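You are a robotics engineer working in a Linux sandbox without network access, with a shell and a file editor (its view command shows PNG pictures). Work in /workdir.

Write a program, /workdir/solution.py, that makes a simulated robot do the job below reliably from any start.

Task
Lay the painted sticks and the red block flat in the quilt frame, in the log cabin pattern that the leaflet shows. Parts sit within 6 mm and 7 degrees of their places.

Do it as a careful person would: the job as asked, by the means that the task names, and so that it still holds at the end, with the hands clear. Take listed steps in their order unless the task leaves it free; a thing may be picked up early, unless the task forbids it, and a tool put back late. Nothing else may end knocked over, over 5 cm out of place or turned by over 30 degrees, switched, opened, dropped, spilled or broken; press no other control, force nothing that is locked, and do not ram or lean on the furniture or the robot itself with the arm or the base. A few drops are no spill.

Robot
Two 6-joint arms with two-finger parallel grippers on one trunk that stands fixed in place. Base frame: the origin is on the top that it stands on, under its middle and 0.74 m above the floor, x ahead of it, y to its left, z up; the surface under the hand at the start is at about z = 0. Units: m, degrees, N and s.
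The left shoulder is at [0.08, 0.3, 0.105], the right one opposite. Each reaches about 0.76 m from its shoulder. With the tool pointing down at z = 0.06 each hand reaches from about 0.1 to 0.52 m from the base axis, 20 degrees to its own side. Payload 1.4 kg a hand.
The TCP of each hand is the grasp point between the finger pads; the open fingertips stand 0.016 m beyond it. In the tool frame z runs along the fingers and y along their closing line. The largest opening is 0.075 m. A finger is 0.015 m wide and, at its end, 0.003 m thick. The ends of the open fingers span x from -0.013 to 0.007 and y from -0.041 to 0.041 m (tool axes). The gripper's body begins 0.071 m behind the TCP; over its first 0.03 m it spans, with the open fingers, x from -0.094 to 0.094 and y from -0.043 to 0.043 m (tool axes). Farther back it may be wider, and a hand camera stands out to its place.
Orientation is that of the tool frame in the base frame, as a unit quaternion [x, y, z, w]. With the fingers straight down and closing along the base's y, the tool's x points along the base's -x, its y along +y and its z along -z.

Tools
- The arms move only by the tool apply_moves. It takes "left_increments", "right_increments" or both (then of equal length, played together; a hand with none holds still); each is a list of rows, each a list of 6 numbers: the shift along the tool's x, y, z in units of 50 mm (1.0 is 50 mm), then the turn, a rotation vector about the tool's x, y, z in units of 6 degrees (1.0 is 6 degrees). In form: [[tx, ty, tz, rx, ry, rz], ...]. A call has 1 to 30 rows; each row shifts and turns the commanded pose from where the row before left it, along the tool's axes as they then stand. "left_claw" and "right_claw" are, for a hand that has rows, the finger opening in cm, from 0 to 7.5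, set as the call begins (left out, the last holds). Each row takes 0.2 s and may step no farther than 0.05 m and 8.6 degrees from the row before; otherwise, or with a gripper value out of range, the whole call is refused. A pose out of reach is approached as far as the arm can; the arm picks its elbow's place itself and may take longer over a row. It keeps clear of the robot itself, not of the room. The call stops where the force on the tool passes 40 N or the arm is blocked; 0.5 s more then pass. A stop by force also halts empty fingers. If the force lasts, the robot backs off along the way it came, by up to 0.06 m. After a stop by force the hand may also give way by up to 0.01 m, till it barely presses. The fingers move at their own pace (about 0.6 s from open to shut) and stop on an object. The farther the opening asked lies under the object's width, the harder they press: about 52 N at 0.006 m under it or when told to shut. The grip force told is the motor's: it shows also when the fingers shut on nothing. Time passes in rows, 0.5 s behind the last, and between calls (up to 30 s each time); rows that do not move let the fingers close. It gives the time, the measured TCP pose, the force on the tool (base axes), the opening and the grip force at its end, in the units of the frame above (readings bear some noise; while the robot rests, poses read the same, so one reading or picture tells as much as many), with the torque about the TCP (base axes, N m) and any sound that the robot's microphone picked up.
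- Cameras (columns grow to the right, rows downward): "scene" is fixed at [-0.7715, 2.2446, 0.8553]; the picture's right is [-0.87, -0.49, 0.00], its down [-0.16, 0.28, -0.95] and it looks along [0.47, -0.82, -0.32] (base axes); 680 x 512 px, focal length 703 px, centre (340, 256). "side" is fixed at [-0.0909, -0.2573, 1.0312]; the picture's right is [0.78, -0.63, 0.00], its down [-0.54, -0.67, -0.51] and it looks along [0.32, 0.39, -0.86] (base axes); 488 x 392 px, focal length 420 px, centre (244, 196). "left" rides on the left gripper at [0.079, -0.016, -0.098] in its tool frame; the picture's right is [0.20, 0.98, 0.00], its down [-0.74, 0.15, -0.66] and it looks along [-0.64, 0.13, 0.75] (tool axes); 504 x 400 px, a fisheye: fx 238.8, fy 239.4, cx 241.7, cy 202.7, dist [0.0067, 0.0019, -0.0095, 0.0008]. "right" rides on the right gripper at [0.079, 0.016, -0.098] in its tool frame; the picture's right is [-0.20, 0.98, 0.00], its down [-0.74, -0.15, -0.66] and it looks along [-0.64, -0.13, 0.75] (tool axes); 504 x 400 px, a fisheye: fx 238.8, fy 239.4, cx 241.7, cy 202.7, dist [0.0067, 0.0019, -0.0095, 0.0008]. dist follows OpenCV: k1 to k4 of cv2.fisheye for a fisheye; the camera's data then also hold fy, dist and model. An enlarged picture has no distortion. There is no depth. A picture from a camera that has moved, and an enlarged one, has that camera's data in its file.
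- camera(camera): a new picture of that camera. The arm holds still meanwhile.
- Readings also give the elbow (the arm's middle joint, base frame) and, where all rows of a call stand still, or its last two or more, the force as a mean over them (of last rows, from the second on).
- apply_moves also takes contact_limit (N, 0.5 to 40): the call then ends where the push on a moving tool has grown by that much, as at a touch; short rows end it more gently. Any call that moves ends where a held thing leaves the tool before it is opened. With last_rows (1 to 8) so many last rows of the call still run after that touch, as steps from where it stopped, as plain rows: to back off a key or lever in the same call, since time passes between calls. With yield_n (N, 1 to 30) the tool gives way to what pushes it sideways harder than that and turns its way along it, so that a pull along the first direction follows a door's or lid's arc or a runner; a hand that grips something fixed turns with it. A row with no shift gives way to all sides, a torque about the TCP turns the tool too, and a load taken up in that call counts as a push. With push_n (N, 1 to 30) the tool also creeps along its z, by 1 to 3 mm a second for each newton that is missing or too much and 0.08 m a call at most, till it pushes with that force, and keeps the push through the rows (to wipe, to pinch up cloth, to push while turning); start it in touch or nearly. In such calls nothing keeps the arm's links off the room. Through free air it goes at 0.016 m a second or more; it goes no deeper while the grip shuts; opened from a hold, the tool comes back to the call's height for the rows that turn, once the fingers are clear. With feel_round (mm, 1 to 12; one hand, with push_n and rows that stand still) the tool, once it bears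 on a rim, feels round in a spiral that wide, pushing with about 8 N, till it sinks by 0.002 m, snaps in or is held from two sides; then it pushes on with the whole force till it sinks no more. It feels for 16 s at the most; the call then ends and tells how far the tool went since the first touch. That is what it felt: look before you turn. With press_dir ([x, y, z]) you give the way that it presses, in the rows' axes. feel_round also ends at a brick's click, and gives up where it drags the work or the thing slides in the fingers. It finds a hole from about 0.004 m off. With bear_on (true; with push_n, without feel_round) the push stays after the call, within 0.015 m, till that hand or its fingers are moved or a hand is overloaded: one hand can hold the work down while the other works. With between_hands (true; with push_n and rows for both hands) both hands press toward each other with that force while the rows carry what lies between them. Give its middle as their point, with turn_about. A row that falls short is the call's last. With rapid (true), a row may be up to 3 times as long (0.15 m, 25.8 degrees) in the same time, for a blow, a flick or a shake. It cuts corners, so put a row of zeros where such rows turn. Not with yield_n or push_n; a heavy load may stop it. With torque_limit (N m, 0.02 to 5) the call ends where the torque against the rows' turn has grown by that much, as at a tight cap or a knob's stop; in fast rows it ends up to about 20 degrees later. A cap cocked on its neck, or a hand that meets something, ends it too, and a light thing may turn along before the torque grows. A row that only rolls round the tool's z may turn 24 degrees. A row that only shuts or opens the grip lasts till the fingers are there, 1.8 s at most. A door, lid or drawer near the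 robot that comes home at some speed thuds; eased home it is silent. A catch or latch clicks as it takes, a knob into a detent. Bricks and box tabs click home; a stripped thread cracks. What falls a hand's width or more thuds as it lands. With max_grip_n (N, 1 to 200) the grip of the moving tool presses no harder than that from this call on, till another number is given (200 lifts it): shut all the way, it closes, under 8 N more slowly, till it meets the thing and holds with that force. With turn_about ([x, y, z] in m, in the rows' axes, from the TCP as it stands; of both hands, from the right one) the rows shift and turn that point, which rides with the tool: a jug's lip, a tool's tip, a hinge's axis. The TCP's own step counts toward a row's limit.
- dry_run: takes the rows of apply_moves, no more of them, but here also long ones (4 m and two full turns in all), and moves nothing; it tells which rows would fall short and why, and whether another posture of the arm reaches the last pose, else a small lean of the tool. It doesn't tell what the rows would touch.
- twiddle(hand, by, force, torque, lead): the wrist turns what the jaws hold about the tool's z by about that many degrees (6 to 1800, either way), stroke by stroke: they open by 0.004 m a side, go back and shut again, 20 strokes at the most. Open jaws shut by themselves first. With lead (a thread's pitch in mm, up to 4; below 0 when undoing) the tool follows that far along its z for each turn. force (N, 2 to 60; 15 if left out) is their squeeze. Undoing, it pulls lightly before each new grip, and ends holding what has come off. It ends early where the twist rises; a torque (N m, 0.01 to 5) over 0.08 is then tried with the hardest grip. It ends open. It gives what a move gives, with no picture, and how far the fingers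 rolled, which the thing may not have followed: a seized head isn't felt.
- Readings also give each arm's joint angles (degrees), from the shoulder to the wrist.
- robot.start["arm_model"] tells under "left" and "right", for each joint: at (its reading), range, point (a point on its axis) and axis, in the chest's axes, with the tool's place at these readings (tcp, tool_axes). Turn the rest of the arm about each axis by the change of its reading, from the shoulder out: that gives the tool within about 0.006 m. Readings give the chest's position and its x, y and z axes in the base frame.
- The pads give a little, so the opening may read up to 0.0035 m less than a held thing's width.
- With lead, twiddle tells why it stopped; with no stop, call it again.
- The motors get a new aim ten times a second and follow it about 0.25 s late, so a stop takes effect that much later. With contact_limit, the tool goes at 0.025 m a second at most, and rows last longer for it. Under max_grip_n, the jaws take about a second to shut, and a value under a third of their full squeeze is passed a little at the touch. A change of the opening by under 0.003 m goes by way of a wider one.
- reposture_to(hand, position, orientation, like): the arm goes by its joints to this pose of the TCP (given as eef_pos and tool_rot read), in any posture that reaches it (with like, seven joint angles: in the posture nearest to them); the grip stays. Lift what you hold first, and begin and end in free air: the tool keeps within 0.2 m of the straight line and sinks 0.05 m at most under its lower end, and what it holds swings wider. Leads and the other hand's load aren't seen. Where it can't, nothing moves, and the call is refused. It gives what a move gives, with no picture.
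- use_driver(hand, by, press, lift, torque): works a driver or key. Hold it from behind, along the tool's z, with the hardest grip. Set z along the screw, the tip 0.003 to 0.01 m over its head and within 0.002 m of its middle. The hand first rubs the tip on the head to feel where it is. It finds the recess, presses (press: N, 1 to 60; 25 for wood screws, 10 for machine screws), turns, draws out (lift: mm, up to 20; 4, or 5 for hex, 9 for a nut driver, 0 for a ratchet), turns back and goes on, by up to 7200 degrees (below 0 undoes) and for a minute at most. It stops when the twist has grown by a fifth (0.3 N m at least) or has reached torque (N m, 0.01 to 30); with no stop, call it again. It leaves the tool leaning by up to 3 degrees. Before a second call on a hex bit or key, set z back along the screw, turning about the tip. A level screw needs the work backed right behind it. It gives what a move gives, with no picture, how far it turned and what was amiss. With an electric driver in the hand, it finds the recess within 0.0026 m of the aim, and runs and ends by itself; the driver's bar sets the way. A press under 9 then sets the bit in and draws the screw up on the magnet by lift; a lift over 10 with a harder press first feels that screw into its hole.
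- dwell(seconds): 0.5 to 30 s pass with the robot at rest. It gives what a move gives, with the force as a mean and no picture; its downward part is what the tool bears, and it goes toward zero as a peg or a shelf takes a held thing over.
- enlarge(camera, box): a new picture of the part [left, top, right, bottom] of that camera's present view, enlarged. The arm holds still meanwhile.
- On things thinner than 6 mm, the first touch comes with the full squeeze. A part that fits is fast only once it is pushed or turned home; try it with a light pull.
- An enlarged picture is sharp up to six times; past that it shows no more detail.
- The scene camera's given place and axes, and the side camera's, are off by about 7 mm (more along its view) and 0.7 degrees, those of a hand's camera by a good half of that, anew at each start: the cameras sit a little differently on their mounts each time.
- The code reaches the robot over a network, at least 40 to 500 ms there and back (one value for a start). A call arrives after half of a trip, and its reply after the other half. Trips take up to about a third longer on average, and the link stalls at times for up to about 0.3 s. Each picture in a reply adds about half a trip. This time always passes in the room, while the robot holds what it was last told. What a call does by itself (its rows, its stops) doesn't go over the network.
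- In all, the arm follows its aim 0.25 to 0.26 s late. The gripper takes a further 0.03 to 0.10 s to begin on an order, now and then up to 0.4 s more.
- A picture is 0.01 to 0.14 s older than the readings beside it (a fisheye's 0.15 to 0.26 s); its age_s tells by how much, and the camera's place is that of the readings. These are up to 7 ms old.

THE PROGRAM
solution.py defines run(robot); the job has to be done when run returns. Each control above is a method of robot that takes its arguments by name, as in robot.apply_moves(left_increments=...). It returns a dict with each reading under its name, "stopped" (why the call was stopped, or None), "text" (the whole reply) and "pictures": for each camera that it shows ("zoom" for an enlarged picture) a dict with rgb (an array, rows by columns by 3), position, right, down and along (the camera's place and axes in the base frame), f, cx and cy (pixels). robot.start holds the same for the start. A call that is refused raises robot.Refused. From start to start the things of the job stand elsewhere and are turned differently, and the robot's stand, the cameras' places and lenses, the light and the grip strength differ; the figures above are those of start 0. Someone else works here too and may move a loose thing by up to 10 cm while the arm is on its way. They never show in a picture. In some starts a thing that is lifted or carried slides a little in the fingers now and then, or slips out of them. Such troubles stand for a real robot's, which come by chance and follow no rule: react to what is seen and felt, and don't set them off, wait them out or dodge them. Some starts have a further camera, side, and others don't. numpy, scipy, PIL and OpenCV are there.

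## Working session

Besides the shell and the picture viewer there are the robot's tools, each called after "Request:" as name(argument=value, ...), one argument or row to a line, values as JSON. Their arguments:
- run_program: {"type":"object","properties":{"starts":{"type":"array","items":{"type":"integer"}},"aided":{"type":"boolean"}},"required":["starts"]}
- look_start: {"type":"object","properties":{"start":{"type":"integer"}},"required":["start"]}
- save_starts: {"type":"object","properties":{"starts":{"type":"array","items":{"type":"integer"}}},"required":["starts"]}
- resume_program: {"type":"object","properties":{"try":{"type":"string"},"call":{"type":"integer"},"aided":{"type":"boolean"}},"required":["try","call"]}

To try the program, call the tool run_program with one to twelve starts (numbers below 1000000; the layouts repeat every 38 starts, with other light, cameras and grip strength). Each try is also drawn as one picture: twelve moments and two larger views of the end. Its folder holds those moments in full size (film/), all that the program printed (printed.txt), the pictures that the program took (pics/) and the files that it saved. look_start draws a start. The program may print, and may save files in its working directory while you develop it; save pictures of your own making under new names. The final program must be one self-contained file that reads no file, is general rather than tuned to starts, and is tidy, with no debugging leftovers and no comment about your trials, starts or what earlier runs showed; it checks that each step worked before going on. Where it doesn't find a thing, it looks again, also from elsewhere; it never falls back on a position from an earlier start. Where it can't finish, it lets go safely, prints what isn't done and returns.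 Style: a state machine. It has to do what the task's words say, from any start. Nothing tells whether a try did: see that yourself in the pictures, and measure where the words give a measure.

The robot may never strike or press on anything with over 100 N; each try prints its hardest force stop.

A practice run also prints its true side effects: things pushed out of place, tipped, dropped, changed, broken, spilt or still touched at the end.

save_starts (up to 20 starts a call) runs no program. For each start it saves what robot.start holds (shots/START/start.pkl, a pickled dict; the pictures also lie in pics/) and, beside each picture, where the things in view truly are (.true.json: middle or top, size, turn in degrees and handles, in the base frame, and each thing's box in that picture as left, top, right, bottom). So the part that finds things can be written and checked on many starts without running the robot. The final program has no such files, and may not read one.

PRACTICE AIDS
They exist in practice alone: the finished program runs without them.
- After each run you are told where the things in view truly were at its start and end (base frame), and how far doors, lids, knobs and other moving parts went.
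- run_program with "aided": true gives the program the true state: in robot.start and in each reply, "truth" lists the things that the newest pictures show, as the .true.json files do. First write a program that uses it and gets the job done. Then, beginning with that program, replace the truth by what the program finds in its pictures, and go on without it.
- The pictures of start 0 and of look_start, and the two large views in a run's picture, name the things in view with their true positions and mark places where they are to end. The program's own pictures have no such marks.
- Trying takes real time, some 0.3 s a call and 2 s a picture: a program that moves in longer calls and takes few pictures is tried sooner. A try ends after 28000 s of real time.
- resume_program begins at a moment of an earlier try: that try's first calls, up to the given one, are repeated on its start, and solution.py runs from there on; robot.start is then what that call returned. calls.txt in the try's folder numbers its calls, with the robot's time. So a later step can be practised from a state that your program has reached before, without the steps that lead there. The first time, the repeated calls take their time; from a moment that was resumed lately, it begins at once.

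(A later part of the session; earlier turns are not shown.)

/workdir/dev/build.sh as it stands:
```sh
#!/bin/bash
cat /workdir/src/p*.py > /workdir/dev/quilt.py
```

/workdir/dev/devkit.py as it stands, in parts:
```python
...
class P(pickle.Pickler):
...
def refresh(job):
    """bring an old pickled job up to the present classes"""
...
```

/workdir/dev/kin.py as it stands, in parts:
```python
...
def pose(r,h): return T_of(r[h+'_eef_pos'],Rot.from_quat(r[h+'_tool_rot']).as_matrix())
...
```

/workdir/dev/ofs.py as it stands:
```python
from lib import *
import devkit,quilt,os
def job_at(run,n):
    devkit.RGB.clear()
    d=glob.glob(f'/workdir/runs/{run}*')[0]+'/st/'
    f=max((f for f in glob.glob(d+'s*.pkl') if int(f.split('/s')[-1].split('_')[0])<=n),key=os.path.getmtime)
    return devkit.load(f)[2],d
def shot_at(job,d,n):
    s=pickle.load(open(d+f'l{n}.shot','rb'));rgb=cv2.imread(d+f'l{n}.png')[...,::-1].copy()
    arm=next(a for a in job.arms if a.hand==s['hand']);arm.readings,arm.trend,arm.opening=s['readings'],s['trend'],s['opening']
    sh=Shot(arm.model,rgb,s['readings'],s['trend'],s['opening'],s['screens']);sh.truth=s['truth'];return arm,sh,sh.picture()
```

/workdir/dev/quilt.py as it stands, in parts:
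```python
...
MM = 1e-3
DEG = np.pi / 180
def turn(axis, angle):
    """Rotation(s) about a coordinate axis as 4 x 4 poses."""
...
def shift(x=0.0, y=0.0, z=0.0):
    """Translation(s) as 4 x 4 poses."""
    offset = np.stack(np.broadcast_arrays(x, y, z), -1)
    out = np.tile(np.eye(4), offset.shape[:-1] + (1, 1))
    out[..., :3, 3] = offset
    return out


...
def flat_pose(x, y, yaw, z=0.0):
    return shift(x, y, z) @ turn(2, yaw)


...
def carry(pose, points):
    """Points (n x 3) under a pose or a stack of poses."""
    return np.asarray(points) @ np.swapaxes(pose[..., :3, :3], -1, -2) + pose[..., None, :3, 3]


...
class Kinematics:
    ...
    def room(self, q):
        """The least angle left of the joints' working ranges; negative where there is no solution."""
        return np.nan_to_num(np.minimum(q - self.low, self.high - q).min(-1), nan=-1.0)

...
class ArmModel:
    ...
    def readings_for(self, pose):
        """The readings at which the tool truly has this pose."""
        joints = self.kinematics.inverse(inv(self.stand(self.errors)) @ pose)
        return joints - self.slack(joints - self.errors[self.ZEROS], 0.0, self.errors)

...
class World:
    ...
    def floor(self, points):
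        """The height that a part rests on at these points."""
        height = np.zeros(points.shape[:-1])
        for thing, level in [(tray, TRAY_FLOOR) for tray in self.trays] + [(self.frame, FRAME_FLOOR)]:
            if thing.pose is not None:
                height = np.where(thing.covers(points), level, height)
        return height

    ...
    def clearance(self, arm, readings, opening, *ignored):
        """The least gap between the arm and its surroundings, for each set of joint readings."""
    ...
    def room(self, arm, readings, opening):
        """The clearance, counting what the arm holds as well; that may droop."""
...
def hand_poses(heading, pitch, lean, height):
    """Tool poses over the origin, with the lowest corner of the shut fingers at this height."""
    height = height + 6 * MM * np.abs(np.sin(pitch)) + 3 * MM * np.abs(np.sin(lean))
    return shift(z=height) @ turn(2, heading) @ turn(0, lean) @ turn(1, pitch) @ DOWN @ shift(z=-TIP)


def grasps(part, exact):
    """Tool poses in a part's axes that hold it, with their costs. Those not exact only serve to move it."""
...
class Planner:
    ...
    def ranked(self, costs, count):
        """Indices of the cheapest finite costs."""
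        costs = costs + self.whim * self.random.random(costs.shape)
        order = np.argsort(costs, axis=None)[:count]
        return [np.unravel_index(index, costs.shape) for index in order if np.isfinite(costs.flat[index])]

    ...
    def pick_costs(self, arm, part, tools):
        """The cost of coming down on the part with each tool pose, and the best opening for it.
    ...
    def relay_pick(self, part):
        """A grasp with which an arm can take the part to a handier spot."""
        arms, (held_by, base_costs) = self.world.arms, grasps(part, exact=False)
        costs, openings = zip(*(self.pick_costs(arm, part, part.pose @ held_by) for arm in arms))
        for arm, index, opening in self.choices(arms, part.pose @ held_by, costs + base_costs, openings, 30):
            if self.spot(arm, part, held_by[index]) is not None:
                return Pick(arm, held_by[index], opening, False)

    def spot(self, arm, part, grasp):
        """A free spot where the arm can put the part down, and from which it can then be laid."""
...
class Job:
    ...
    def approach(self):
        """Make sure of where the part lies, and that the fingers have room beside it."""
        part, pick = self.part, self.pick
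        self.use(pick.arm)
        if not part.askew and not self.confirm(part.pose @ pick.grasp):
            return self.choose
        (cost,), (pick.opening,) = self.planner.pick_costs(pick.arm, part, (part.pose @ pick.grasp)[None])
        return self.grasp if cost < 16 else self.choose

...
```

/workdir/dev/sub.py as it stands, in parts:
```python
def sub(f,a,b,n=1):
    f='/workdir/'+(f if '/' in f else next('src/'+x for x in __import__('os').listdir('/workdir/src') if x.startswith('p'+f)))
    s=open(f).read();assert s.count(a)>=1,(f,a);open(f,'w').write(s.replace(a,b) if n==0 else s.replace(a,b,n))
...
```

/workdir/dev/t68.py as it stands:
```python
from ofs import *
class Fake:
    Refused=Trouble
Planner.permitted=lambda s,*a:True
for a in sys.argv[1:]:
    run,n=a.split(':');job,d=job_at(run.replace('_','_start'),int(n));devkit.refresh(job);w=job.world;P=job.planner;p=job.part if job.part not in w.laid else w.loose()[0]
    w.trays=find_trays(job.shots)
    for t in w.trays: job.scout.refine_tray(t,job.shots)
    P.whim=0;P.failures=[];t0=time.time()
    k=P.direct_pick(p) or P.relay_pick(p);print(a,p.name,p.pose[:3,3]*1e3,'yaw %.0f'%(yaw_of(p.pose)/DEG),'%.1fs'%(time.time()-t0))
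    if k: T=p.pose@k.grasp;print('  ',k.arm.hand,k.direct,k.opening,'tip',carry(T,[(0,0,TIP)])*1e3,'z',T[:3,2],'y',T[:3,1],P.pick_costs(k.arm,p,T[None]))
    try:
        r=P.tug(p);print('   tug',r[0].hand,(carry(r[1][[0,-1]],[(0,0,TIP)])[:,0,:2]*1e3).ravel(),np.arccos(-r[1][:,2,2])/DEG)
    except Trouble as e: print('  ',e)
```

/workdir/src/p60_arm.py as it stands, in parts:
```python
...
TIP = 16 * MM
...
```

```bash
cd /workdir/dev; cat > t70.py <<'E'
from ofs import *
np.set_printoptions(precision=2)
rng=np.random.default_rng(0)
for run,n in (('027_start76',1335),('020_start38',1102)):
  job,d=job_at(run,n);devkit.refresh(job);w=job.world;P=job.planner;p=w.parts[-1];arm=job.arms[0];P.failures=[]
  N=20000
  along,heading,pitch,lean,skew,depth=rng.uniform((-.008,0,-50*DEG,-20*DEG,-45*DEG,.007),(.008,4,50*DEG,20*DEG,45*DEG,.013),(N,6)).T
  X=np.c_[along,np.floor(heading)*np.pi/2,pitch,lean,skew,depth]
  def ev(X):
    along,heading,pitch,lean,skew,depth=X.T
    depth=depth+(3*MM+p.half[1]/2)*np.abs(np.sin(lean))
    G=turn(2,heading)@shift(along)@hand_poses(skew,pitch,lean,p.half[2]-depth)
    c,o=P.pick_costs(arm,p,p.pose@G);return c,o,p.pose@G
  G,c0=grasps(p,False)
  c,o,T=ev(X);print('random finite',np.isfinite(c).sum(),np.sort(c)[:4])
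  if not np.isfinite(c).any():
    X=np.array([[a*.008,h*np.pi/2,s*48*DEG,0,k*45*DEG,.007] for a in(-1,1) for h in range(4) for s in(-1,1) for k in(-1,1)]);c,o,T=ev(X)
  for g in range(6):
    k=np.argsort(c)[:20];k=k[np.isfinite(c[k])];X=X[k]
    Y=X[rng.integers(len(X),size=1500)]+rng.normal(size=(1500,6))*(.002,0,2*DEG,3*DEG,4*DEG,.002)
    Y=np.clip(Y,(-.008,-9,-50*DEG,-20*DEG,-60*DEG,.007),(.008,9,50*DEG,20*DEG,60*DEG,.013))
    X=np.vstack([X,Y]);c,o,T=ev(X);i=c.argmin()
    print(g,np.isfinite(c).sum(),'%.1f'%c[i],o[i],X[i]/(MM,DEG,DEG,DEG,DEG,MM),'tip',(carry(T[i],[(0,0,TIP)])[0]-p.pose[:3,3]*(1,1,0))*1e3,'z',T[i][:3,2],'gap',w.clearance(arm,arm.model.readings_for(T[i][None]),o[i],p)*1e3,arm.kinematics.room(arm.model.readings_for(T[i][None]))/DEG)
E
time python t70.py; cat ../src/p60_arm.py
```

```text
random finite 0 [inf inf inf inf]
0 17 9.8 0.0626 [  5.27   0.   -48.5   -1.19 -48.03   7.  ] tip [ 3.6   3.86 15.23] z [ 0.75 -0.03 -0.66] gap [1.63] [5.33]
1 39 7.7 0.057600000000000005 [  2.29   0.   -47.47  -0.96 -47.03   7.62] tip [ 1.57  1.68 14.58] z [ 0.74 -0.01 -0.68] gap [1.95] [6.11]
2 49 7.7 0.057600000000000005 [  2.29   0.   -47.47  -0.96 -47.03   7.62] tip [ 1.57  1.68 14.58] z [ 0.74 -0.01 -0.68] gap [1.95] [6.11]
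3 49 6.2 0.0626 [  4.09   0.   -48.75   0.02 -51.07   7.  ] tip [ 2.8   3.   15.43] z [ 0.75 -0.05 -0.66] gap [2.05] [5.21]
4 60 6.2 0.0626 [  4.09   0.   -48.75   0.02 -51.07   7.  ] tip [ 2.8   3.   15.43] z [ 0.75 -0.05 -0.66] gap [2.05] [5.21]
5 55 6.2 0.0626 [  4.09   0.   -48.75   0.02 -51.07   7.  ] tip [ 2.8   3.   15.43] z [ 0.75 -0.05 -0.66] gap [2.05] [5.21]
random finite 0 [inf inf inf inf]
0 92 5.6 0.06760000000000001 [  8.     0.   -48.39  -0.81 -47.64   7.5 ] tip [ 5.39  5.91 16.15] z [ 0.75 -0.01 -0.66] gap [2.3] [6.59]
1 107 5.3 0.06760000000000001 [  8.     0.   -48.26  -0.06 -49.2    8.07] tip [ 5.39  5.91 15.7 ] z [ 0.75 -0.02 -0.67] gap [2.44] [4.96]
2 93 5.3 0.06760000000000001 [  8.     0.   -48.26  -0.06 -49.2    8.07] tip [ 5.39  5.91 15.7 ] z [ 0.75 -0.02 -0.67] gap [2.44] [4.96]
3 101 5.3 0.06760000000000001 [  8.     0.   -48.26  -0.06 -49.2    8.07] tip [ 5.39  5.91 15.7 ] z [ 0.75 -0.02 -0.67] gap [2.44] [4.96]
4 96 5.3 0.06760000000000001 [  8.     0.   -48.26  -0.06 -49.2    8.07] tip [ 5.39  5.91 15.7 ] z [ 0.75 -0.02 -0.67] gap [2.44] [4.96]
5 81 5.1 0.06760000000000001 [  8.     0.   -48.76  -0.79 -47.98   7.  ] tip [ 5.39  5.91 16.69] z [ 0.75 -0.01 -0.66] gap [2.46] [7.78]
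# --------------------------------------------------------------------------- arm control

OPEN, SHUT = 75 * MM, 0.0
TIP = 16 * MM


class Trouble(Exception):
    """A step did not go as planned."""


class NoWay(Trouble):
    """An arm could not get to where it was sent, but touched nothing."""


def subdivide(corners, count):
    """The polyline through the corners, with this many steps to each leg."""
    steps = np.linspace(0, len(corners) - 1, (len(corners) - 1) * count + 1)
    return np.stack([np.interp(steps, np.arange(len(corners)), column) for column in corners.T], -1)


class Arm:
    """One arm: where it is, what it holds, and how it is moved."""

    # How far friction keeps each joint behind its command, going down and going up; and more for each N m.
    LAG = DEG * np.array([(-0.27, -0.28, -0.61, -0.44, -0.45, -0.39), (0.24, 0.3, 0.47, 0.4, 0.45, 0.37)])
    LOAD_LAG = DEG * np.outer((-0.07, 0.047), np.eye(6)[1])
    ROW_UNITS = np.r_[[50 * MM] * 3, [6 * DEG] * 3]

    def __init__(self, robot, hand):
        self.robot, self.hand = robot, hand
        self.model = ArmModel(robot.start, hand)
        self.kinematics = self.model.kinematics
        self.trend = np.zeros(6)
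        self.held = self.hold = None
        self.note(robot.start)
        self.aim = self.rest = self.readings

    @property
    def tool(self):
        return self.model.tool(self.readings, self.trend)

    def note(self, reply):
        self.readings = self.kinematics.read(reply, self.hand)
        self.opening = reply[f"{self.hand}_finger_gap"]

    def lag(self, readings):
        return self.LAG + self.LOAD_LAG * np.abs(self.kinematics.load(readings))

    def anchor(self):
        """Make the commanded pose the one that the arm has now."""
        self.aim = self.readings
        pose = self.kinematics.forward(self.aim)
        with contextlib.suppress(self.robot.Refused):
            self.note(self.robot.reposture_to(hand=self.hand, position=pose[:3, 3].tolist(),
                                              orientation=Rotation.from_matrix(pose[:3, :3]).as_quat().tolist()))

    def resync(self):
        """In free air, anchor the arm if it rests farther from its aim than friction accounts for."""
        lead = self.aim - self.readings
        if np.abs(lead - np.clip(lead, *self.lag(self.readings))).max() > 0.9 * DEG:
            self.anchor()

    def steps(self, path):
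        poses = self.kinematics.forward(path)
        return to_vector(inv(poses[:-1]) @ poses[1:])

    def rows(self, aims):
        return {f"{self.hand}_increments": (self.steps(np.vstack([self.aim, aims])) / self.ROW_UNITS).tolist()}

    def send(self, aims, opening=None):
        claw = {} if opening is None else {f"{self.hand}_claw": 100 * float(opening)}
        reply = self.robot.apply_moves(**self.rows(aims), **claw)
        self.note(reply)
        self.aim = self.readings if reply["stopped"] else aims[-1]
        if reply["stopped"]:
            raise Trouble(f"the {self.hand} arm was stopped: {reply['stopped']}")
        if self.held and self.opening < 2 * self.held.half[1] - 6 * MM:
            raise Trouble("it is no longer in the fingers")
        if "out of reach" in reply["text"] and np.abs(self.aim - self.readings).max() > 2 * DEG:
            self.anchor()
            raise NoWay(f"the {self.hand} arm fell short of its mark")

    def follow(self, waypoints, speed=0.17):
        """Go through these joint readings, easing in and out and leading each joint by its lag."""
        path = subdivide(np.vstack([self.readings, waypoints]), 16)
        if not np.isfinite(path).all():
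            raise NoWay(f"a pose is out of the {self.hand} arm's reach")
        steps = self.steps(path)
        effort = np.max([np.linalg.norm(steps[:, :3], axis=1) / (0.2 * speed),
                         np.linalg.norm(steps[:, 3:], axis=1) / (5.4 * DEG),
                         np.abs(np.diff(path, axis=0)).max(1) / (8 * DEG)], 0)
        count = int(effort.sum()) + 4
        pace = np.minimum(np.minimum(np.arange(1, count + 1) / 2, np.arange(count - 0.5, 0, -1) / 3), 1)
        marks = effort.sum() * np.r_[0, np.cumsum(pace) / pace.sum(), 1]
        path = np.stack([np.interp(marks, np.r_[0, np.cumsum(effort)], column) for column in path.T], -1)
        (down, up), pull, aims = self.lag(path[-1]), np.zeros(6), []
        for change, readings in zip(np.diff(path, axis=0), path[1:]):
            pull = np.clip(pull + change / (0.6 * DEG), -1, 1)
            self.trend = np.clip(self.trend + change / (0.15 * DEG), -1, 1)
            aims.append(readings + np.where(pull > 0, up, -down) * pull)
        for first in range(0, len(aims), 30):
            self.send(np.array(aims[first:first + 30]))

    def go(self, poses, speed=0.05):
        """Take the tool through these poses; gives what it misses the last by, in base axes."""
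        poses = np.reshape(poses, (-1, 4, 4))
        self.follow(self.model.readings_for(poses), speed=speed)
        return self.tool[:3, 3] - poses[-1, :3, 3]

    def settle(self, pose, within=1.8 * MM, speed=0.1):
        """Bring the tool to a pose, with further goes if the first is not exact; gives the last miss."""
        for _ in range(3):
            miss = self.go(pose, speed=speed)
            if np.linalg.norm(miss) < within:
                break
        return miss

    def set_fingers(self, opening):
        self.send(np.tile(self.aim, (2, 1)), opening)

    def ready_fingers(self, opening):
        """Bring empty fingers to about this opening."""
        if not self.held and abs(self.opening - opening) > 2 * MM:
            self.set_fingers(opening)

    def allows(self, waypoints):
        """Whether the robot's own guard against touching itself lets the arm go this way."""
        path = subdivide(np.vstack([self.aim, waypoints]), 30 // len(waypoints))
        return "would fall short" not in self.robot.dry_run(**self.rows(path[1:]))["text"]

    def look(self, screens):
        rgb = self.robot.camera(camera=self.hand)["pictures"][self.hand]["rgb"]
        return Shot(self.model, rgb, self.readings, self.trend, self.opening, screens + self.link_solids(self.readings)[:1])

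    def raised(self, readings, height):
        """The same posture, swung up at the shoulder by about this height."""
        reach = np.linalg.norm(self.kinematics.forward(readings)[..., :2, 3] - self.kinematics.base, axis=-1)
        return readings - np.multiply.outer(height / np.maximum(reach, 0.2), np.eye(6)[1])

    def tucked(self, readings):
        """A posture with the same azimuth and roll that holds the hand high and near the base."""
        pose = shift(*self.kinematics.base) @ shift(0.26, 0, 0.13) @ turn(1, -8 * DEG) @ DOWN
        return np.r_[readings[0], self.kinematics.inverse(pose)[1:5], readings[5]]

    def stand_solids(self, guarded):
        """The base's plate and column; the robot's guard keeps the hands out of a taller box than the plate."""
        place = self.model.stand(self.model.errors) @ shift(*self.kinematics.base)
        return [(place, MM * np.array(half)) for half in [(42, 106, 60) if guarded else (36, 100, 6), (36, 38, 140)]]

    def link_solids(self, readings):
        """Boxes round the upper arm, the forearm, the wrist and the hand."""
        frames = self.kinematics.frames(readings)
        links = [(frame @ shift(z=length / 2), np.array([0.04, 0.045, length / 2 + 0.04]))
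                 for frame, length in zip(frames, self.kinematics.links)]
        return links + [(frames[-1] @ shift(z=-0.09), np.array([0.1, 0.05, 0.11]))]


real	0m5.399s
user	0m5.174s
sys	0m0.428s
```

```bash
cd /workdir/dev; cat sub.py; cat > e1.py <<'E'
from sub import *
sub('80','''        """A grasp with which an arm can take the part to a handier spot."""
        arms, (held_by, base_costs) = self.world.arms, grasps(part, exact=False)
        costs, openings = zip(*(self.pick_costs(arm, part, part.pose @ held_by) for arm in arms))
''','''        """A grasp with which an arm can take the part to a handier spot; the best ones are varied a little."""
        arms, (held_by, base_costs) = self.world.arms, grasps(part, exact=False)
        costs = np.min([self.pick_costs(arm, part, part.pose @ held_by)[0] for arm in arms], 0)
        if not np.isfinite(costs).any():
            return None
        parents = np.repeat(self.ranked(costs + base_costs, 8), 150)
        strays = self.random.normal(size=(3, len(parents)))
        varied = flat_pose(*strays * [[2 * MM], [2 * MM], [2 * DEG]]) @ held_by[parents]
        held_by = np.vstack([held_by[np.isfinite(costs)], varied])
        base_costs = np.r_[base_costs[np.isfinite(costs)], base_costs[parents] + 0.5 * (strays ** 2).sum(0)]
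        costs, openings = zip(*(self.pick_costs(arm, part, part.pose @ held_by) for arm in arms))
''')
sub('90','return self.grasp if cost < 16 else self.choose','return self.grasp if cost < 12 + 4 * self.rounds else self.choose')
E
python e1.py; ./build.sh; time python t68.py 027_76:1335 020_38:1102
```

```text
def sub(f,a,b,n=1):
    f='/workdir/'+(f if '/' in f else next('src/'+x for x in __import__('os').listdir('/workdir/src') if x.startswith('p'+f)))
    s=open(f).read();assert s.count(a)>=1,(f,a);open(f,'w').write(s.replace(a,b) if n==0 else s.replace(a,b,n))
def between(f,a,b,new):
    f='/workdir/'+(f if '/' in f else next('src/'+x for x in __import__('os').listdir('/workdir/src') if x.startswith('p'+f)))
    s=open(f).read();i=s.index(a);j=s.index(b,i+1) if b else len(s);open(f,'w').write(s[:i]+new+s[j:])
027_76:1335 red block [661.8 558.9   9.1] yaw 47 1.5s
   left False 0.0626 tip [[666.2 564.2  15.4]] z [ 0.7  0.  -0.7] y [-0.  1. -0.] (array([13.2]), array([0.1]))
   tug left [649.5 532.5 646.6 612.4] [57.1 60.5 60.5 53.9 57.1 57.1]
020_38:1102 red block [661.  557.6  10.5] yaw 48 2.1s
   left False 0.0626 tip [[665.2 561.1  13.8]] z [ 0.7 -0.  -0.7] y [0. 1. 0.] (array([6.7]), array([0.1]))
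   tug left [649.  531.  646.4 585.9] [52.6 52.6 52.6 56.1 52.6 52.6]
real	0m29.039s
user	0m31.976s
sys	0m0.448s
```

```bash
cd /workdir; cat src/p20_kinematics.py src/p40_vision.py
```

```text
# --------------------------------------------------------------------------- arm model

class Kinematics:
    """Closed-form model of one arm: azimuth, three pitch joints, sideways tilt and roll."""

    JOINTS = [0, 1, 3, 4, 5, 6]

    def __init__(self, start, hand):
        model = start["arm_model"][hand]
        chest = np.array(start["chest position"])
        points = np.array(model["point"])[self.JOINTS] + chest
        axes = np.array(model["axis"])[self.JOINTS]
        tool = make_pose(model["tcp"] + chest, np.array(model["tool_axes"]).T)
        wrist = points[4] + axes[4] * (axes[4] @ (points[5] - points[4]))
        self.base = points[0, :2]
        self.shoulder = np.linalg.norm(points[1, :2] - self.base), points[1, 2]
        self.links = np.linalg.norm(np.diff([*points[1:4], wrist], axis=0), axis=1)
        self.tcp = tool[:3, :3].T @ (tool[:3, 3] - wrist)
        q = self.inverse(tool)
        self.sign = np.sign((self.axes(q) * axes).sum(1))
        self.zero = q - self.sign * np.array(model["at"])[self.JOINTS] * DEG
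        ranges = np.array(model["range"])[self.JOINTS] * DEG
        self.low, self.high = (np.sort(self.zero[:, None] + self.sign[:, None] * ranges) + (6 * DEG, -6 * DEG)).T
        self.low[2] = 12 * DEG

    def frames(self, q):
        """Poses at the shoulder, the elbow, the forearm's end, the wrist and the TCP."""
        q = np.moveaxis(q, -1, 0)
        shoulder = (shift(*self.base) @ turn(2, q[0])
                    @ shift(self.shoulder[0], 0, self.shoulder[1]) @ turn(1, q[1]))
        elbow = shoulder @ shift(z=self.links[0]) @ turn(1, q[2])
        forearm = elbow @ shift(z=self.links[1]) @ turn(1, q[3])
        wrist = forearm @ shift(z=self.links[2]) @ turn(0, q[4])
        return shoulder, elbow, forearm, wrist, wrist @ turn(2, q[5]) @ shift(*self.tcp)

    def forward(self, q):
        return self.frames(q)[-1]

    def axes(self, q):
        shoulder, _, _, wrist, _ = self.frames(q)
        return np.array([(0, 0, 1)] + [shoulder[:3, 1]] * 3 + [wrist[:3, 0], wrist[:3, 2]])

    def inverse(self, pose):
        """Joint angles with the elbow up; NaN where the pose is out of reach."""
        wrist = pose[..., :3, 3] - pose[..., :3, :3] @ self.tcp
        x, y = wrist[..., 0] - self.base[0], wrist[..., 1] - self.base[1]
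        azimuth = np.arctan2(y, x)
        local = turn(2, -azimuth) @ pose
        pitch = np.arctan2(local[..., 0, 2], local[..., 2, 2]) % (2 * np.pi)
        tilt = np.arcsin(np.clip(-local[..., 1, 2], -1, 1))
        roll = np.arctan2(local[..., 1, 0], local[..., 1, 1])
        upper, lower, last = self.links
        out = np.hypot(x, y) - self.shoulder[0] - last * np.sin(pitch)
        up = wrist[..., 2] - self.shoulder[1] - last * np.cos(pitch)
        cosine = (out ** 2 + up ** 2 - upper ** 2 - lower ** 2) / (2 * upper * lower)
        elbow = np.arccos(np.where(np.abs(cosine) <= 1, cosine, np.nan))
        lift = np.arctan2(out, up) - np.arctan2(lower * np.sin(elbow), upper + lower * cosine)
        return np.stack([azimuth, lift, elbow, pitch - lift - elbow, tilt, roll], -1)

    def room(self, q):
        """The least angle left of the joints' working ranges; negative where there is no solution."""
        return np.nan_to_num(np.minimum(q - self.low, self.high - q).min(-1), nan=-1.0)

    def load(self, q):
        """Rough torque of the arm's own weight about each joint."""
        shoulder, elbow, forearm, wrist, tool = (f[..., :3, :] for f in self.frames(q))
        hand = tool[..., 3] - 0.11 * tool[..., 2] - 0.04 * tool[..., 0]
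        masses = [(1.4, (shoulder[..., 3] + elbow[..., 3]) / 2),
                  (1.2, (elbow[..., 3] + forearm[..., 3]) / 2), (0.45, wrist[..., 3]), (1.0, hand)]
        torques = np.zeros(q.shape)
        for k, (frame, axis) in enumerate([(shoulder, 1), (elbow, 1), (forearm, 1), (wrist, 0)]):
            lever = sum(mass * (centre - frame[..., 3]) for mass, centre in masses[k:])
            torques[..., k + 1] = 9.81 * (lever[..., 0] * frame[..., 1, axis]
                                          - lever[..., 1] * frame[..., 0, axis])
        return torques

    def read(self, reply, hand):
        """Joint angles of a reply, sharpened with its finer TCP position."""
        q = self.zero + self.sign * np.array(reply[f"{hand}_joint angles"])[self.JOINTS] * DEG
        places = self.forward(q + np.vstack([np.zeros(6), 1e-5 * np.eye(6)]))[:, :3, 3]
        slope = (places[1:] - places[0]).T / 1e-5
        miss = np.array(reply[f"{hand}_eef_pos"]) - places[0]
        return q + slope.T @ np.linalg.solve(slope @ slope.T + 0.02 * np.eye(3), miss)


# --------------------------------------------------------------------------- vision

def tone(colours):
    """Hue and brightness in a space where paints lie about one unit of noise wide."""
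    lifted = np.asarray(colours, np.float32) + 0.06
    total = lifted.sum(-1)
    return np.stack([20 * (lifted[..., 0] - lifted[..., 2]) / total,
                     50 * lifted[..., 1] / total, 3.2 * np.log(total)], -1)


SWELL = 0.4
TONES = {paint: tone(colour) for paint, colour in PAINTS.items()}


def likeness(tones, outline):
    """How much tones look like an outline's paint; a silhouette takes in its shaded sides."""
    gaps = tones - TONES[outline.paint]
    if outline.depth:
        gaps[..., 2] -= np.clip(gaps[..., 2], -1.8, 0.3)
        gaps[..., :2] *= 0.8
    return np.exp(-0.5 * (gaps ** 2).sum(-1))


def sample(image, pixels):
    """Values between the pixels; NaN outside the picture."""
    return cv2.remap(image, pixels.astype(np.float32), None, cv2.INTER_LINEAR,
                     borderMode=cv2.BORDER_CONSTANT, borderValue=(np.nan,) * 4)


def blocked(points, eye, solids):
    """Which points one of the boxes hides from the eye."""
    if not solids:
        return np.zeros(len(points), bool)
    poses, halves = (np.array(column)[:, None] for column in zip(*solids))
    start = (points - poses[..., :3, 3]) @ poses[:, 0, :3, :3]
    way = (eye - points) @ poses[:, 0, :3, :3] + 1e-9
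    near, far = (-halves - start) / way, (halves - start) / way
    enter, leave = np.minimum(near, far).max(-1), np.maximum(near, far).min(-1)
    return ((np.maximum(enter, 0) < leave) & (enter < 1)).any(0)


class Lens:
    """A hand camera's fisheye."""

    def __init__(self, data):
        self.focal = np.array([data["f"], data.get("fy", data["f"])])
        self.centre = np.array([data["cx"], data["cy"]]) - 0.5
        self.bend = np.r_[np.array(data["dist"])[::-1], 1.0]
        rows, columns = data["rgb"].shape[:2]
        self.all_rays = self.rays(np.stack(np.meshgrid(np.arange(columns), np.arange(rows)), -1))

    def project(self, points):
        radius = np.hypot(points[..., 0], points[..., 1]) + 1e-12
        angle = np.minimum(np.arctan2(radius, points[..., 2]), 1.5)
        scale = angle * np.polyval(self.bend, angle ** 2) / radius
        return points[..., :2] * scale[..., None] * self.focal + self.centre

    def rays(self, pixels):
        flat = (pixels - self.centre) / self.focal
        angle = radius = np.linalg.norm(flat, axis=-1, keepdims=True) + 1e-12
        for _ in range(4):
            angle = radius / np.polyval(self.bend, angle ** 2)
        return np.concatenate([flat * np.sin(angle) / radius, np.cos(angle)], -1)


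@dataclass
class Fit:
    """Where a thing appears to be, and how well the picture bears that out."""

    pose: np.ndarray
    weight: np.ndarray
    pull: np.ndarray
    visible: np.ndarray
    support: np.ndarray
    least_share: float
    strain: float

    def good(self, sides=3, share=0.7):
        found = (self.visible > 0.25) & (self.support > 0.5 * self.visible)
        return (np.any(found.reshape(-1, 4).sum(1) >= sides) and self.strain < 5
                and self.support.sum() >= share * self.visible.sum())

    def firm(self, share):
        """Whether edges were found both along and across the thing that fix its place on the table."""
        level = self.weight[np.ix_([0, 1, 5], [0, 1, 5])] * np.outer(*[(0.3 * MM, 0.3 * MM, 0.2 * DEG)] * 2)
        return np.linalg.eigvalsh(level).min() > 0.7 and self.strain < 5 and self.least_share > share


class Picture:
    """A hand camera's picture in the table's light, with the gripper blanked out."""

    def __init__(self, rgb, lens, camera, hidden):
        self.lens, self.camera = lens, camera
        colours = cv2.GaussianBlur(rgb.astype(np.float32), (0, 0), 0.5)
        colours[hidden] = np.nan
        self.colours = colours / self.table_grey(colours)
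        self.tones = tone(self.colours)
        self.labels = None

    def table_grey(self, colours):
        spots = colours[::5, ::5].reshape(-1, 3)
        rays = self.lens.all_rays[::5, ::5].reshape(-1, 3) @ self.camera[:3, :3].T
        level = spots.mean(1)
        grey = (rays[:, 2] < -0.25) & (level > 60) & (np.ptp(spots, axis=1) < 0.16 * level)
        grey &= 2 * spots[:, 1] < 1.045 * (spots[:, 0] + spots[:, 2])
        return np.median(spots[grey], 0) if grey.sum() > 40 else np.full(3, 140, np.float32)

    def project(self, points):
        return self.lens.project((points - self.camera[:3, 3]) @ self.camera[:3, :3])

    def share_of(self, paint):
        """For each pixel, how likely it is to show this paint rather than another."""
        odds = {name: np.exp(-1.5 * ((self.tones - known) ** 2).sum(-1)) for name, known in TONES.items()}
        return odds[paint] / (sum(odds.values()) + 1e-7)

    def blobs(self, paint, height):
        """Borders of the patches of one paint, laid on the level plane at this height."""
        if self.labels is None:
            gaps = [((self.tones - known) ** 2).sum(-1) for known in TONES.values()]
            self.labels = np.where(np.min(gaps, 0) < 6, np.argmin(gaps, 0), -1)
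        mask = (self.labels == list(TONES).index(paint)).astype(np.uint8)
        mask = cv2.morphologyEx(mask, cv2.MORPH_OPEN, np.ones((3, 3)))
        for contour in cv2.findContours(mask, cv2.RETR_EXTERNAL, cv2.CHAIN_APPROX_NONE)[0]:
            rays = self.lens.all_rays[contour[:, 0, 1], contour[:, 0, 0]] @ self.camera[:3, :3].T
            rays = rays[rays[:, 2] < -0.2]
            if len(rays) >= 20:
                yield self.camera[:2, 3] + rays[:, :2] * (height - self.camera[2, 3]) / rays[:, 2:]

    def agreement(self, thing, poses, margin):
        """For each pose, how well the paints lie just inside the outlines and not outside."""
        total = 0.0
        for outline in thing.outlines:
            points = outline.seen_from((inv(poses) @ self.camera)[:, :3, 3])[:, ::2]
            inside, outside = (
                likeness(sample(self.tones, self.project(carry(poses, points + step * outline.normals[::2]))), outline)
                for step in (-margin, margin))
            total = total + np.nan_to_num(inside - outside - 0.1).mean(-1)
        return total / len(thing.outlines)

    def guesses(self, thing, height, margin):
        """Poses that set one of the thing's outlines into a corner of a patch of its paint."""
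        turns = turn(2, np.arange(0, thing.period - 1e-6, 4 * DEG))
        for outline in [each for each in thing.outlines if each.centred]:
            for blob in self.blobs(outline.paint, height + outline.z):
                local = blob @ turns[:, :2, :2]
                low, high = local.min(1) + outline.half, local.max(1) - outline.half
                fitting = np.flatnonzero((high - low > -0.6 * outline.half).all(1))
                if len(fitting) and np.ptp(local, axis=1).max() < 8 * outline.half.max():
                    xs, ys = np.stack([low, (low + high) / 2, high])[:, fitting].transpose(2, 0, 1)
                    poses = (turns[fitting] @ shift(xs[:, None], ys[None], height)).reshape(-1, 4, 4)
                    scores = self.agreement(thing, poses, margin)
                    yield scores.max(), poses[scores.argmax()]

    def edges(self, outline, pose, radius):
        """Offsets in pixels from the outline's points to the edges found, with their slopes."""
        local = outline.seen_from((inv(pose) @ self.camera)[:3, 3])
        points = carry(pose, local)
        pixels = self.project(points)
        slopes = np.stack([self.project(points + 1e-5 * axis) - pixels for axis in pose[:3, :3].T], -1) / 1e-5
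        along = np.einsum("nij,nj->ni", slopes, np.cross(outline.normals, (0, 0, 1)))
        across = along[:, ::-1] * (1, -1) / (np.linalg.norm(along, axis=1, keepdims=True) + 1e-9)
        slopes = np.einsum("ni,nij->nj", across, slopes)
        outward = np.sign((slopes * outline.normals).sum(1))[:, None]
        step = 1.0 if radius > 3 else 0.5
        steps = np.arange(-radius - 4 * step, radius + 4.5 * step, step)
        line = pixels[:, None] + steps[:, None] * (across * outward)[:, None]
        like = likeness(sample(self.tones, line), outline)
        inside, outside = (like[:, :-8] + like[:, 1:-7]) / 2, (like[:, 8:] + like[:, 7:-1]) / 2
        if radius > 3:
            score = (like[:, 2:-6] + inside - like[:, 6:-2] - outside) / 2
            least = 0.12
        else:
            colours = sample(self.colours, line)
            score = np.linalg.norm(colours[:, 5:-3] - colours[:, 3:-5], axis=-1) * (inside > 0.03)
            least = 0.05
        steps, rows = steps[4:-4], np.arange(len(points))
        visible = np.isfinite(inside + outside)[:, len(steps) // 2]
        best = np.nan_to_num(score * (1 - 0.3 * (steps / radius) ** 2)).argmax(1).clip(1, len(steps) - 2)
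        before, peak, after = (score[rows, best + k] for k in (-1, 0, 1))
        part = 0.5 * (before - after) / np.minimum(before - 2 * peak + after, -1e-6)
        offsets = np.where((peak > least) & (np.abs(part) < 1), steps[best] + step * part, np.nan)
        slopes = slopes * outward
        return offsets, np.hstack([slopes, np.cross(local, slopes)]), visible

    def fit(self, thing, guess, spread, reach, solids=()):
        """Draw the outlines onto the picture's edges, from a guess with this spread (6 values)."""
        prior = np.diag(1 / np.r_[spread, SWELL] ** 2)
        sides = np.concatenate([line.sides + 4 * k for k, line in enumerate(thing.outlines)])
        normals = np.vstack([line.normals for line in thing.outlines])
        play = np.concatenate([np.full(len(line.sides), 0 if line.centred else 0.8 * MM) for line in thing.outlines])
        radii = [round(reach * 0.65 ** k) for k in (0, 0, 1, 2, 3, 4, 5) if reach * 0.65 ** k > 3.5]
        pose = guess
        for radius in radii + [3, 2, 2]:
            found = [self.edges(outline, pose, radius) for outline in thing.outlines]
            offsets, slopes, visible = (np.concatenate(column) for column in zip(*found))
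            if radius > 2:
                eye = self.camera[:3, 3]
                points = np.vstack([line.seen_from((inv(pose) @ self.camera)[:3, 3]) for line in thing.outlines])
                inner, outer = (carry(pose, points + step * normals + (0, 0, 3 * MM)) for step in (-1.5 * MM, 1.5 * MM))
                own = thing.solids(pose) if len(thing.boxes) > 1 else []
                hidden = blocked(inner, eye, [*solids, *own]) | blocked(outer, eye, solids)
            visible &= ~hidden
            used = visible & np.isfinite(offsets)
            # Blur makes a thing look a little fatter or thinner all round; that is a seventh unknown.
            offsets, slopes = offsets[used], np.c_[slopes[used], np.ones(used.sum())]
            drift, change = np.r_[to_vector(inv(guess) @ pose), 0], np.zeros(7)
            scale = radius / 4 if radius > 2 else 0.35
            noise = scale ** 2 * (1 + 0.1 * np.bincount(sides[used])[sides[used]])
            for wide in (3, 2, 1.5, 1, 1):
                trust = 1 / (1 + ((offsets - slopes @ change) / (wide * scale)) ** 2) / noise
                weight = slopes.T @ (slopes * trust[:, None])
                change = np.linalg.solve(weight + prior, slopes.T @ (trust * offsets) - prior @ drift)
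            pose = pose @ from_vector(change[:6])
        misses = offsets - slopes @ change
        count = np.bincount(sides)
        weight = weight[:6, :6] - np.outer(weight[6, :6], weight[6, :6]) / (weight + prior)[6, 6]
        backed = np.abs(misses) < np.maximum(1, play[used] * np.linalg.norm(slopes[:, :3], axis=1))
        across = (np.abs(normals[:, 1]) > 0.5).astype(int)
        return Fit(pose, weight, (slopes.T @ (trust * misses))[:6], np.bincount(sides, visible) / count,
                   np.bincount(sides[used], backed, len(count)) / count,
                   (np.bincount(across[used], backed, 2) / (np.bincount(across, visible) + 1)).min(),
                   np.abs((drift + change)[:6] / spread)[2:5].max())


def find_leaflet(shots):
    """The stand whose slanted face shows two rows of coloured panels within a plain margin."""
    up, across = grid([0.012, 0.03, 0.07, 0.112, 0.128, 0.144, 0.158, 0.19, 0.23, 0.243, 0.28, 0.34],
                      np.outer([-1, 1], [0.05, 0.14, 0.178, 0.189, 0.199, 0.21, 0.25]).ravel())
    printed = (np.abs(across) < 0.195) & ((np.abs(up - 0.07) < 0.05) | (np.abs(up - 0.195) < 0.045))
    points = carry(LEAFLET_SLANT, np.c_[up, across, 0 * up])
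    views = []
    for shot in shots:
        picture = shot.picture()
        coloured = np.minimum(np.linalg.norm(picture.tones[..., :2] - TONES["grey"][:2], axis=-1), 1)
        views.append((picture.lens, inv(picture.camera), cv2.blur(coloured, (3, 3))))
    best, spans = np.array([0.55, 0.0, 0.0]), np.array([0.15, 0.6, 12 * DEG])
    for counts in [(9, 31, 3), (7, 7, 7), (7, 7, 5)]:
        places = best + np.stack(grid(*[np.linspace(-1, 1, count) for count in counts]), -1) * spans
        total, count = 0.0, 0.1
        for lens, to_camera, coloured in views:
            seen = sample(coloured, lens.project(carry(to_camera @ flat_pose(*places.T), points)))
            total, count = total + np.nan_to_num(seen), count + np.isfinite(seen)
        scores = (total / count) @ np.where(printed, 1 / printed.sum(), -1 / (~printed).sum())
        best, spans = places[scores.argmax()], 2 * spans / (np.array(counts) - 1)
    return make_leaflet(flat_pose(*best)) if scores.max() > 0.25 else None


def find_trays(shots):
    """The large green rectangles in a view from above that is pieced together from the pictures."""
    cell, corner = 3 * MM, np.array([0.0, -1.0])
    places = corner + cell * np.stack(np.meshgrid(np.arange(250), np.arange(667)), -1)
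    points = np.dstack([places, np.full(places.shape[:2], TRAY_TOP - 3 * MM)])
    votes = np.zeros(places.shape[:2])
    for shot in shots:
        picture = shot.picture()
        warmth, green, _ = np.moveaxis(sample(picture.tones, picture.project(points)) - TONES["grey"], -1, 0)
        weight = picture.camera[2, 3] ** 4 / ((points - picture.camera[:3, 3]) ** 2).sum(-1) ** 4
        plain = (np.abs(warmth) < 1.2) & (np.abs(green) < 2.2)
        votes += np.where(plain, weight * np.clip(green - 0.6, -0.5, 0.5), 0)
    mask = cv2.morphologyEx((votes > 0).astype(np.uint8), cv2.MORPH_OPEN, np.ones((3, 3)))
    trays = []
    for contour in cv2.findContours(mask, cv2.RETR_EXTERNAL, cv2.CHAIN_APPROX_NONE)[0]:
        centre, size, angle = cv2.minAreaRect(contour)
        if np.abs(cell * np.sort(size)[::-1] / 2 - TRAY_HALF).max() < 30 * MM:
            trays.append(make_tray(flat_pose(*corner + cell * np.array(centre), DEG * (angle + 90 * np.argmax(size)))))
    return trays
```

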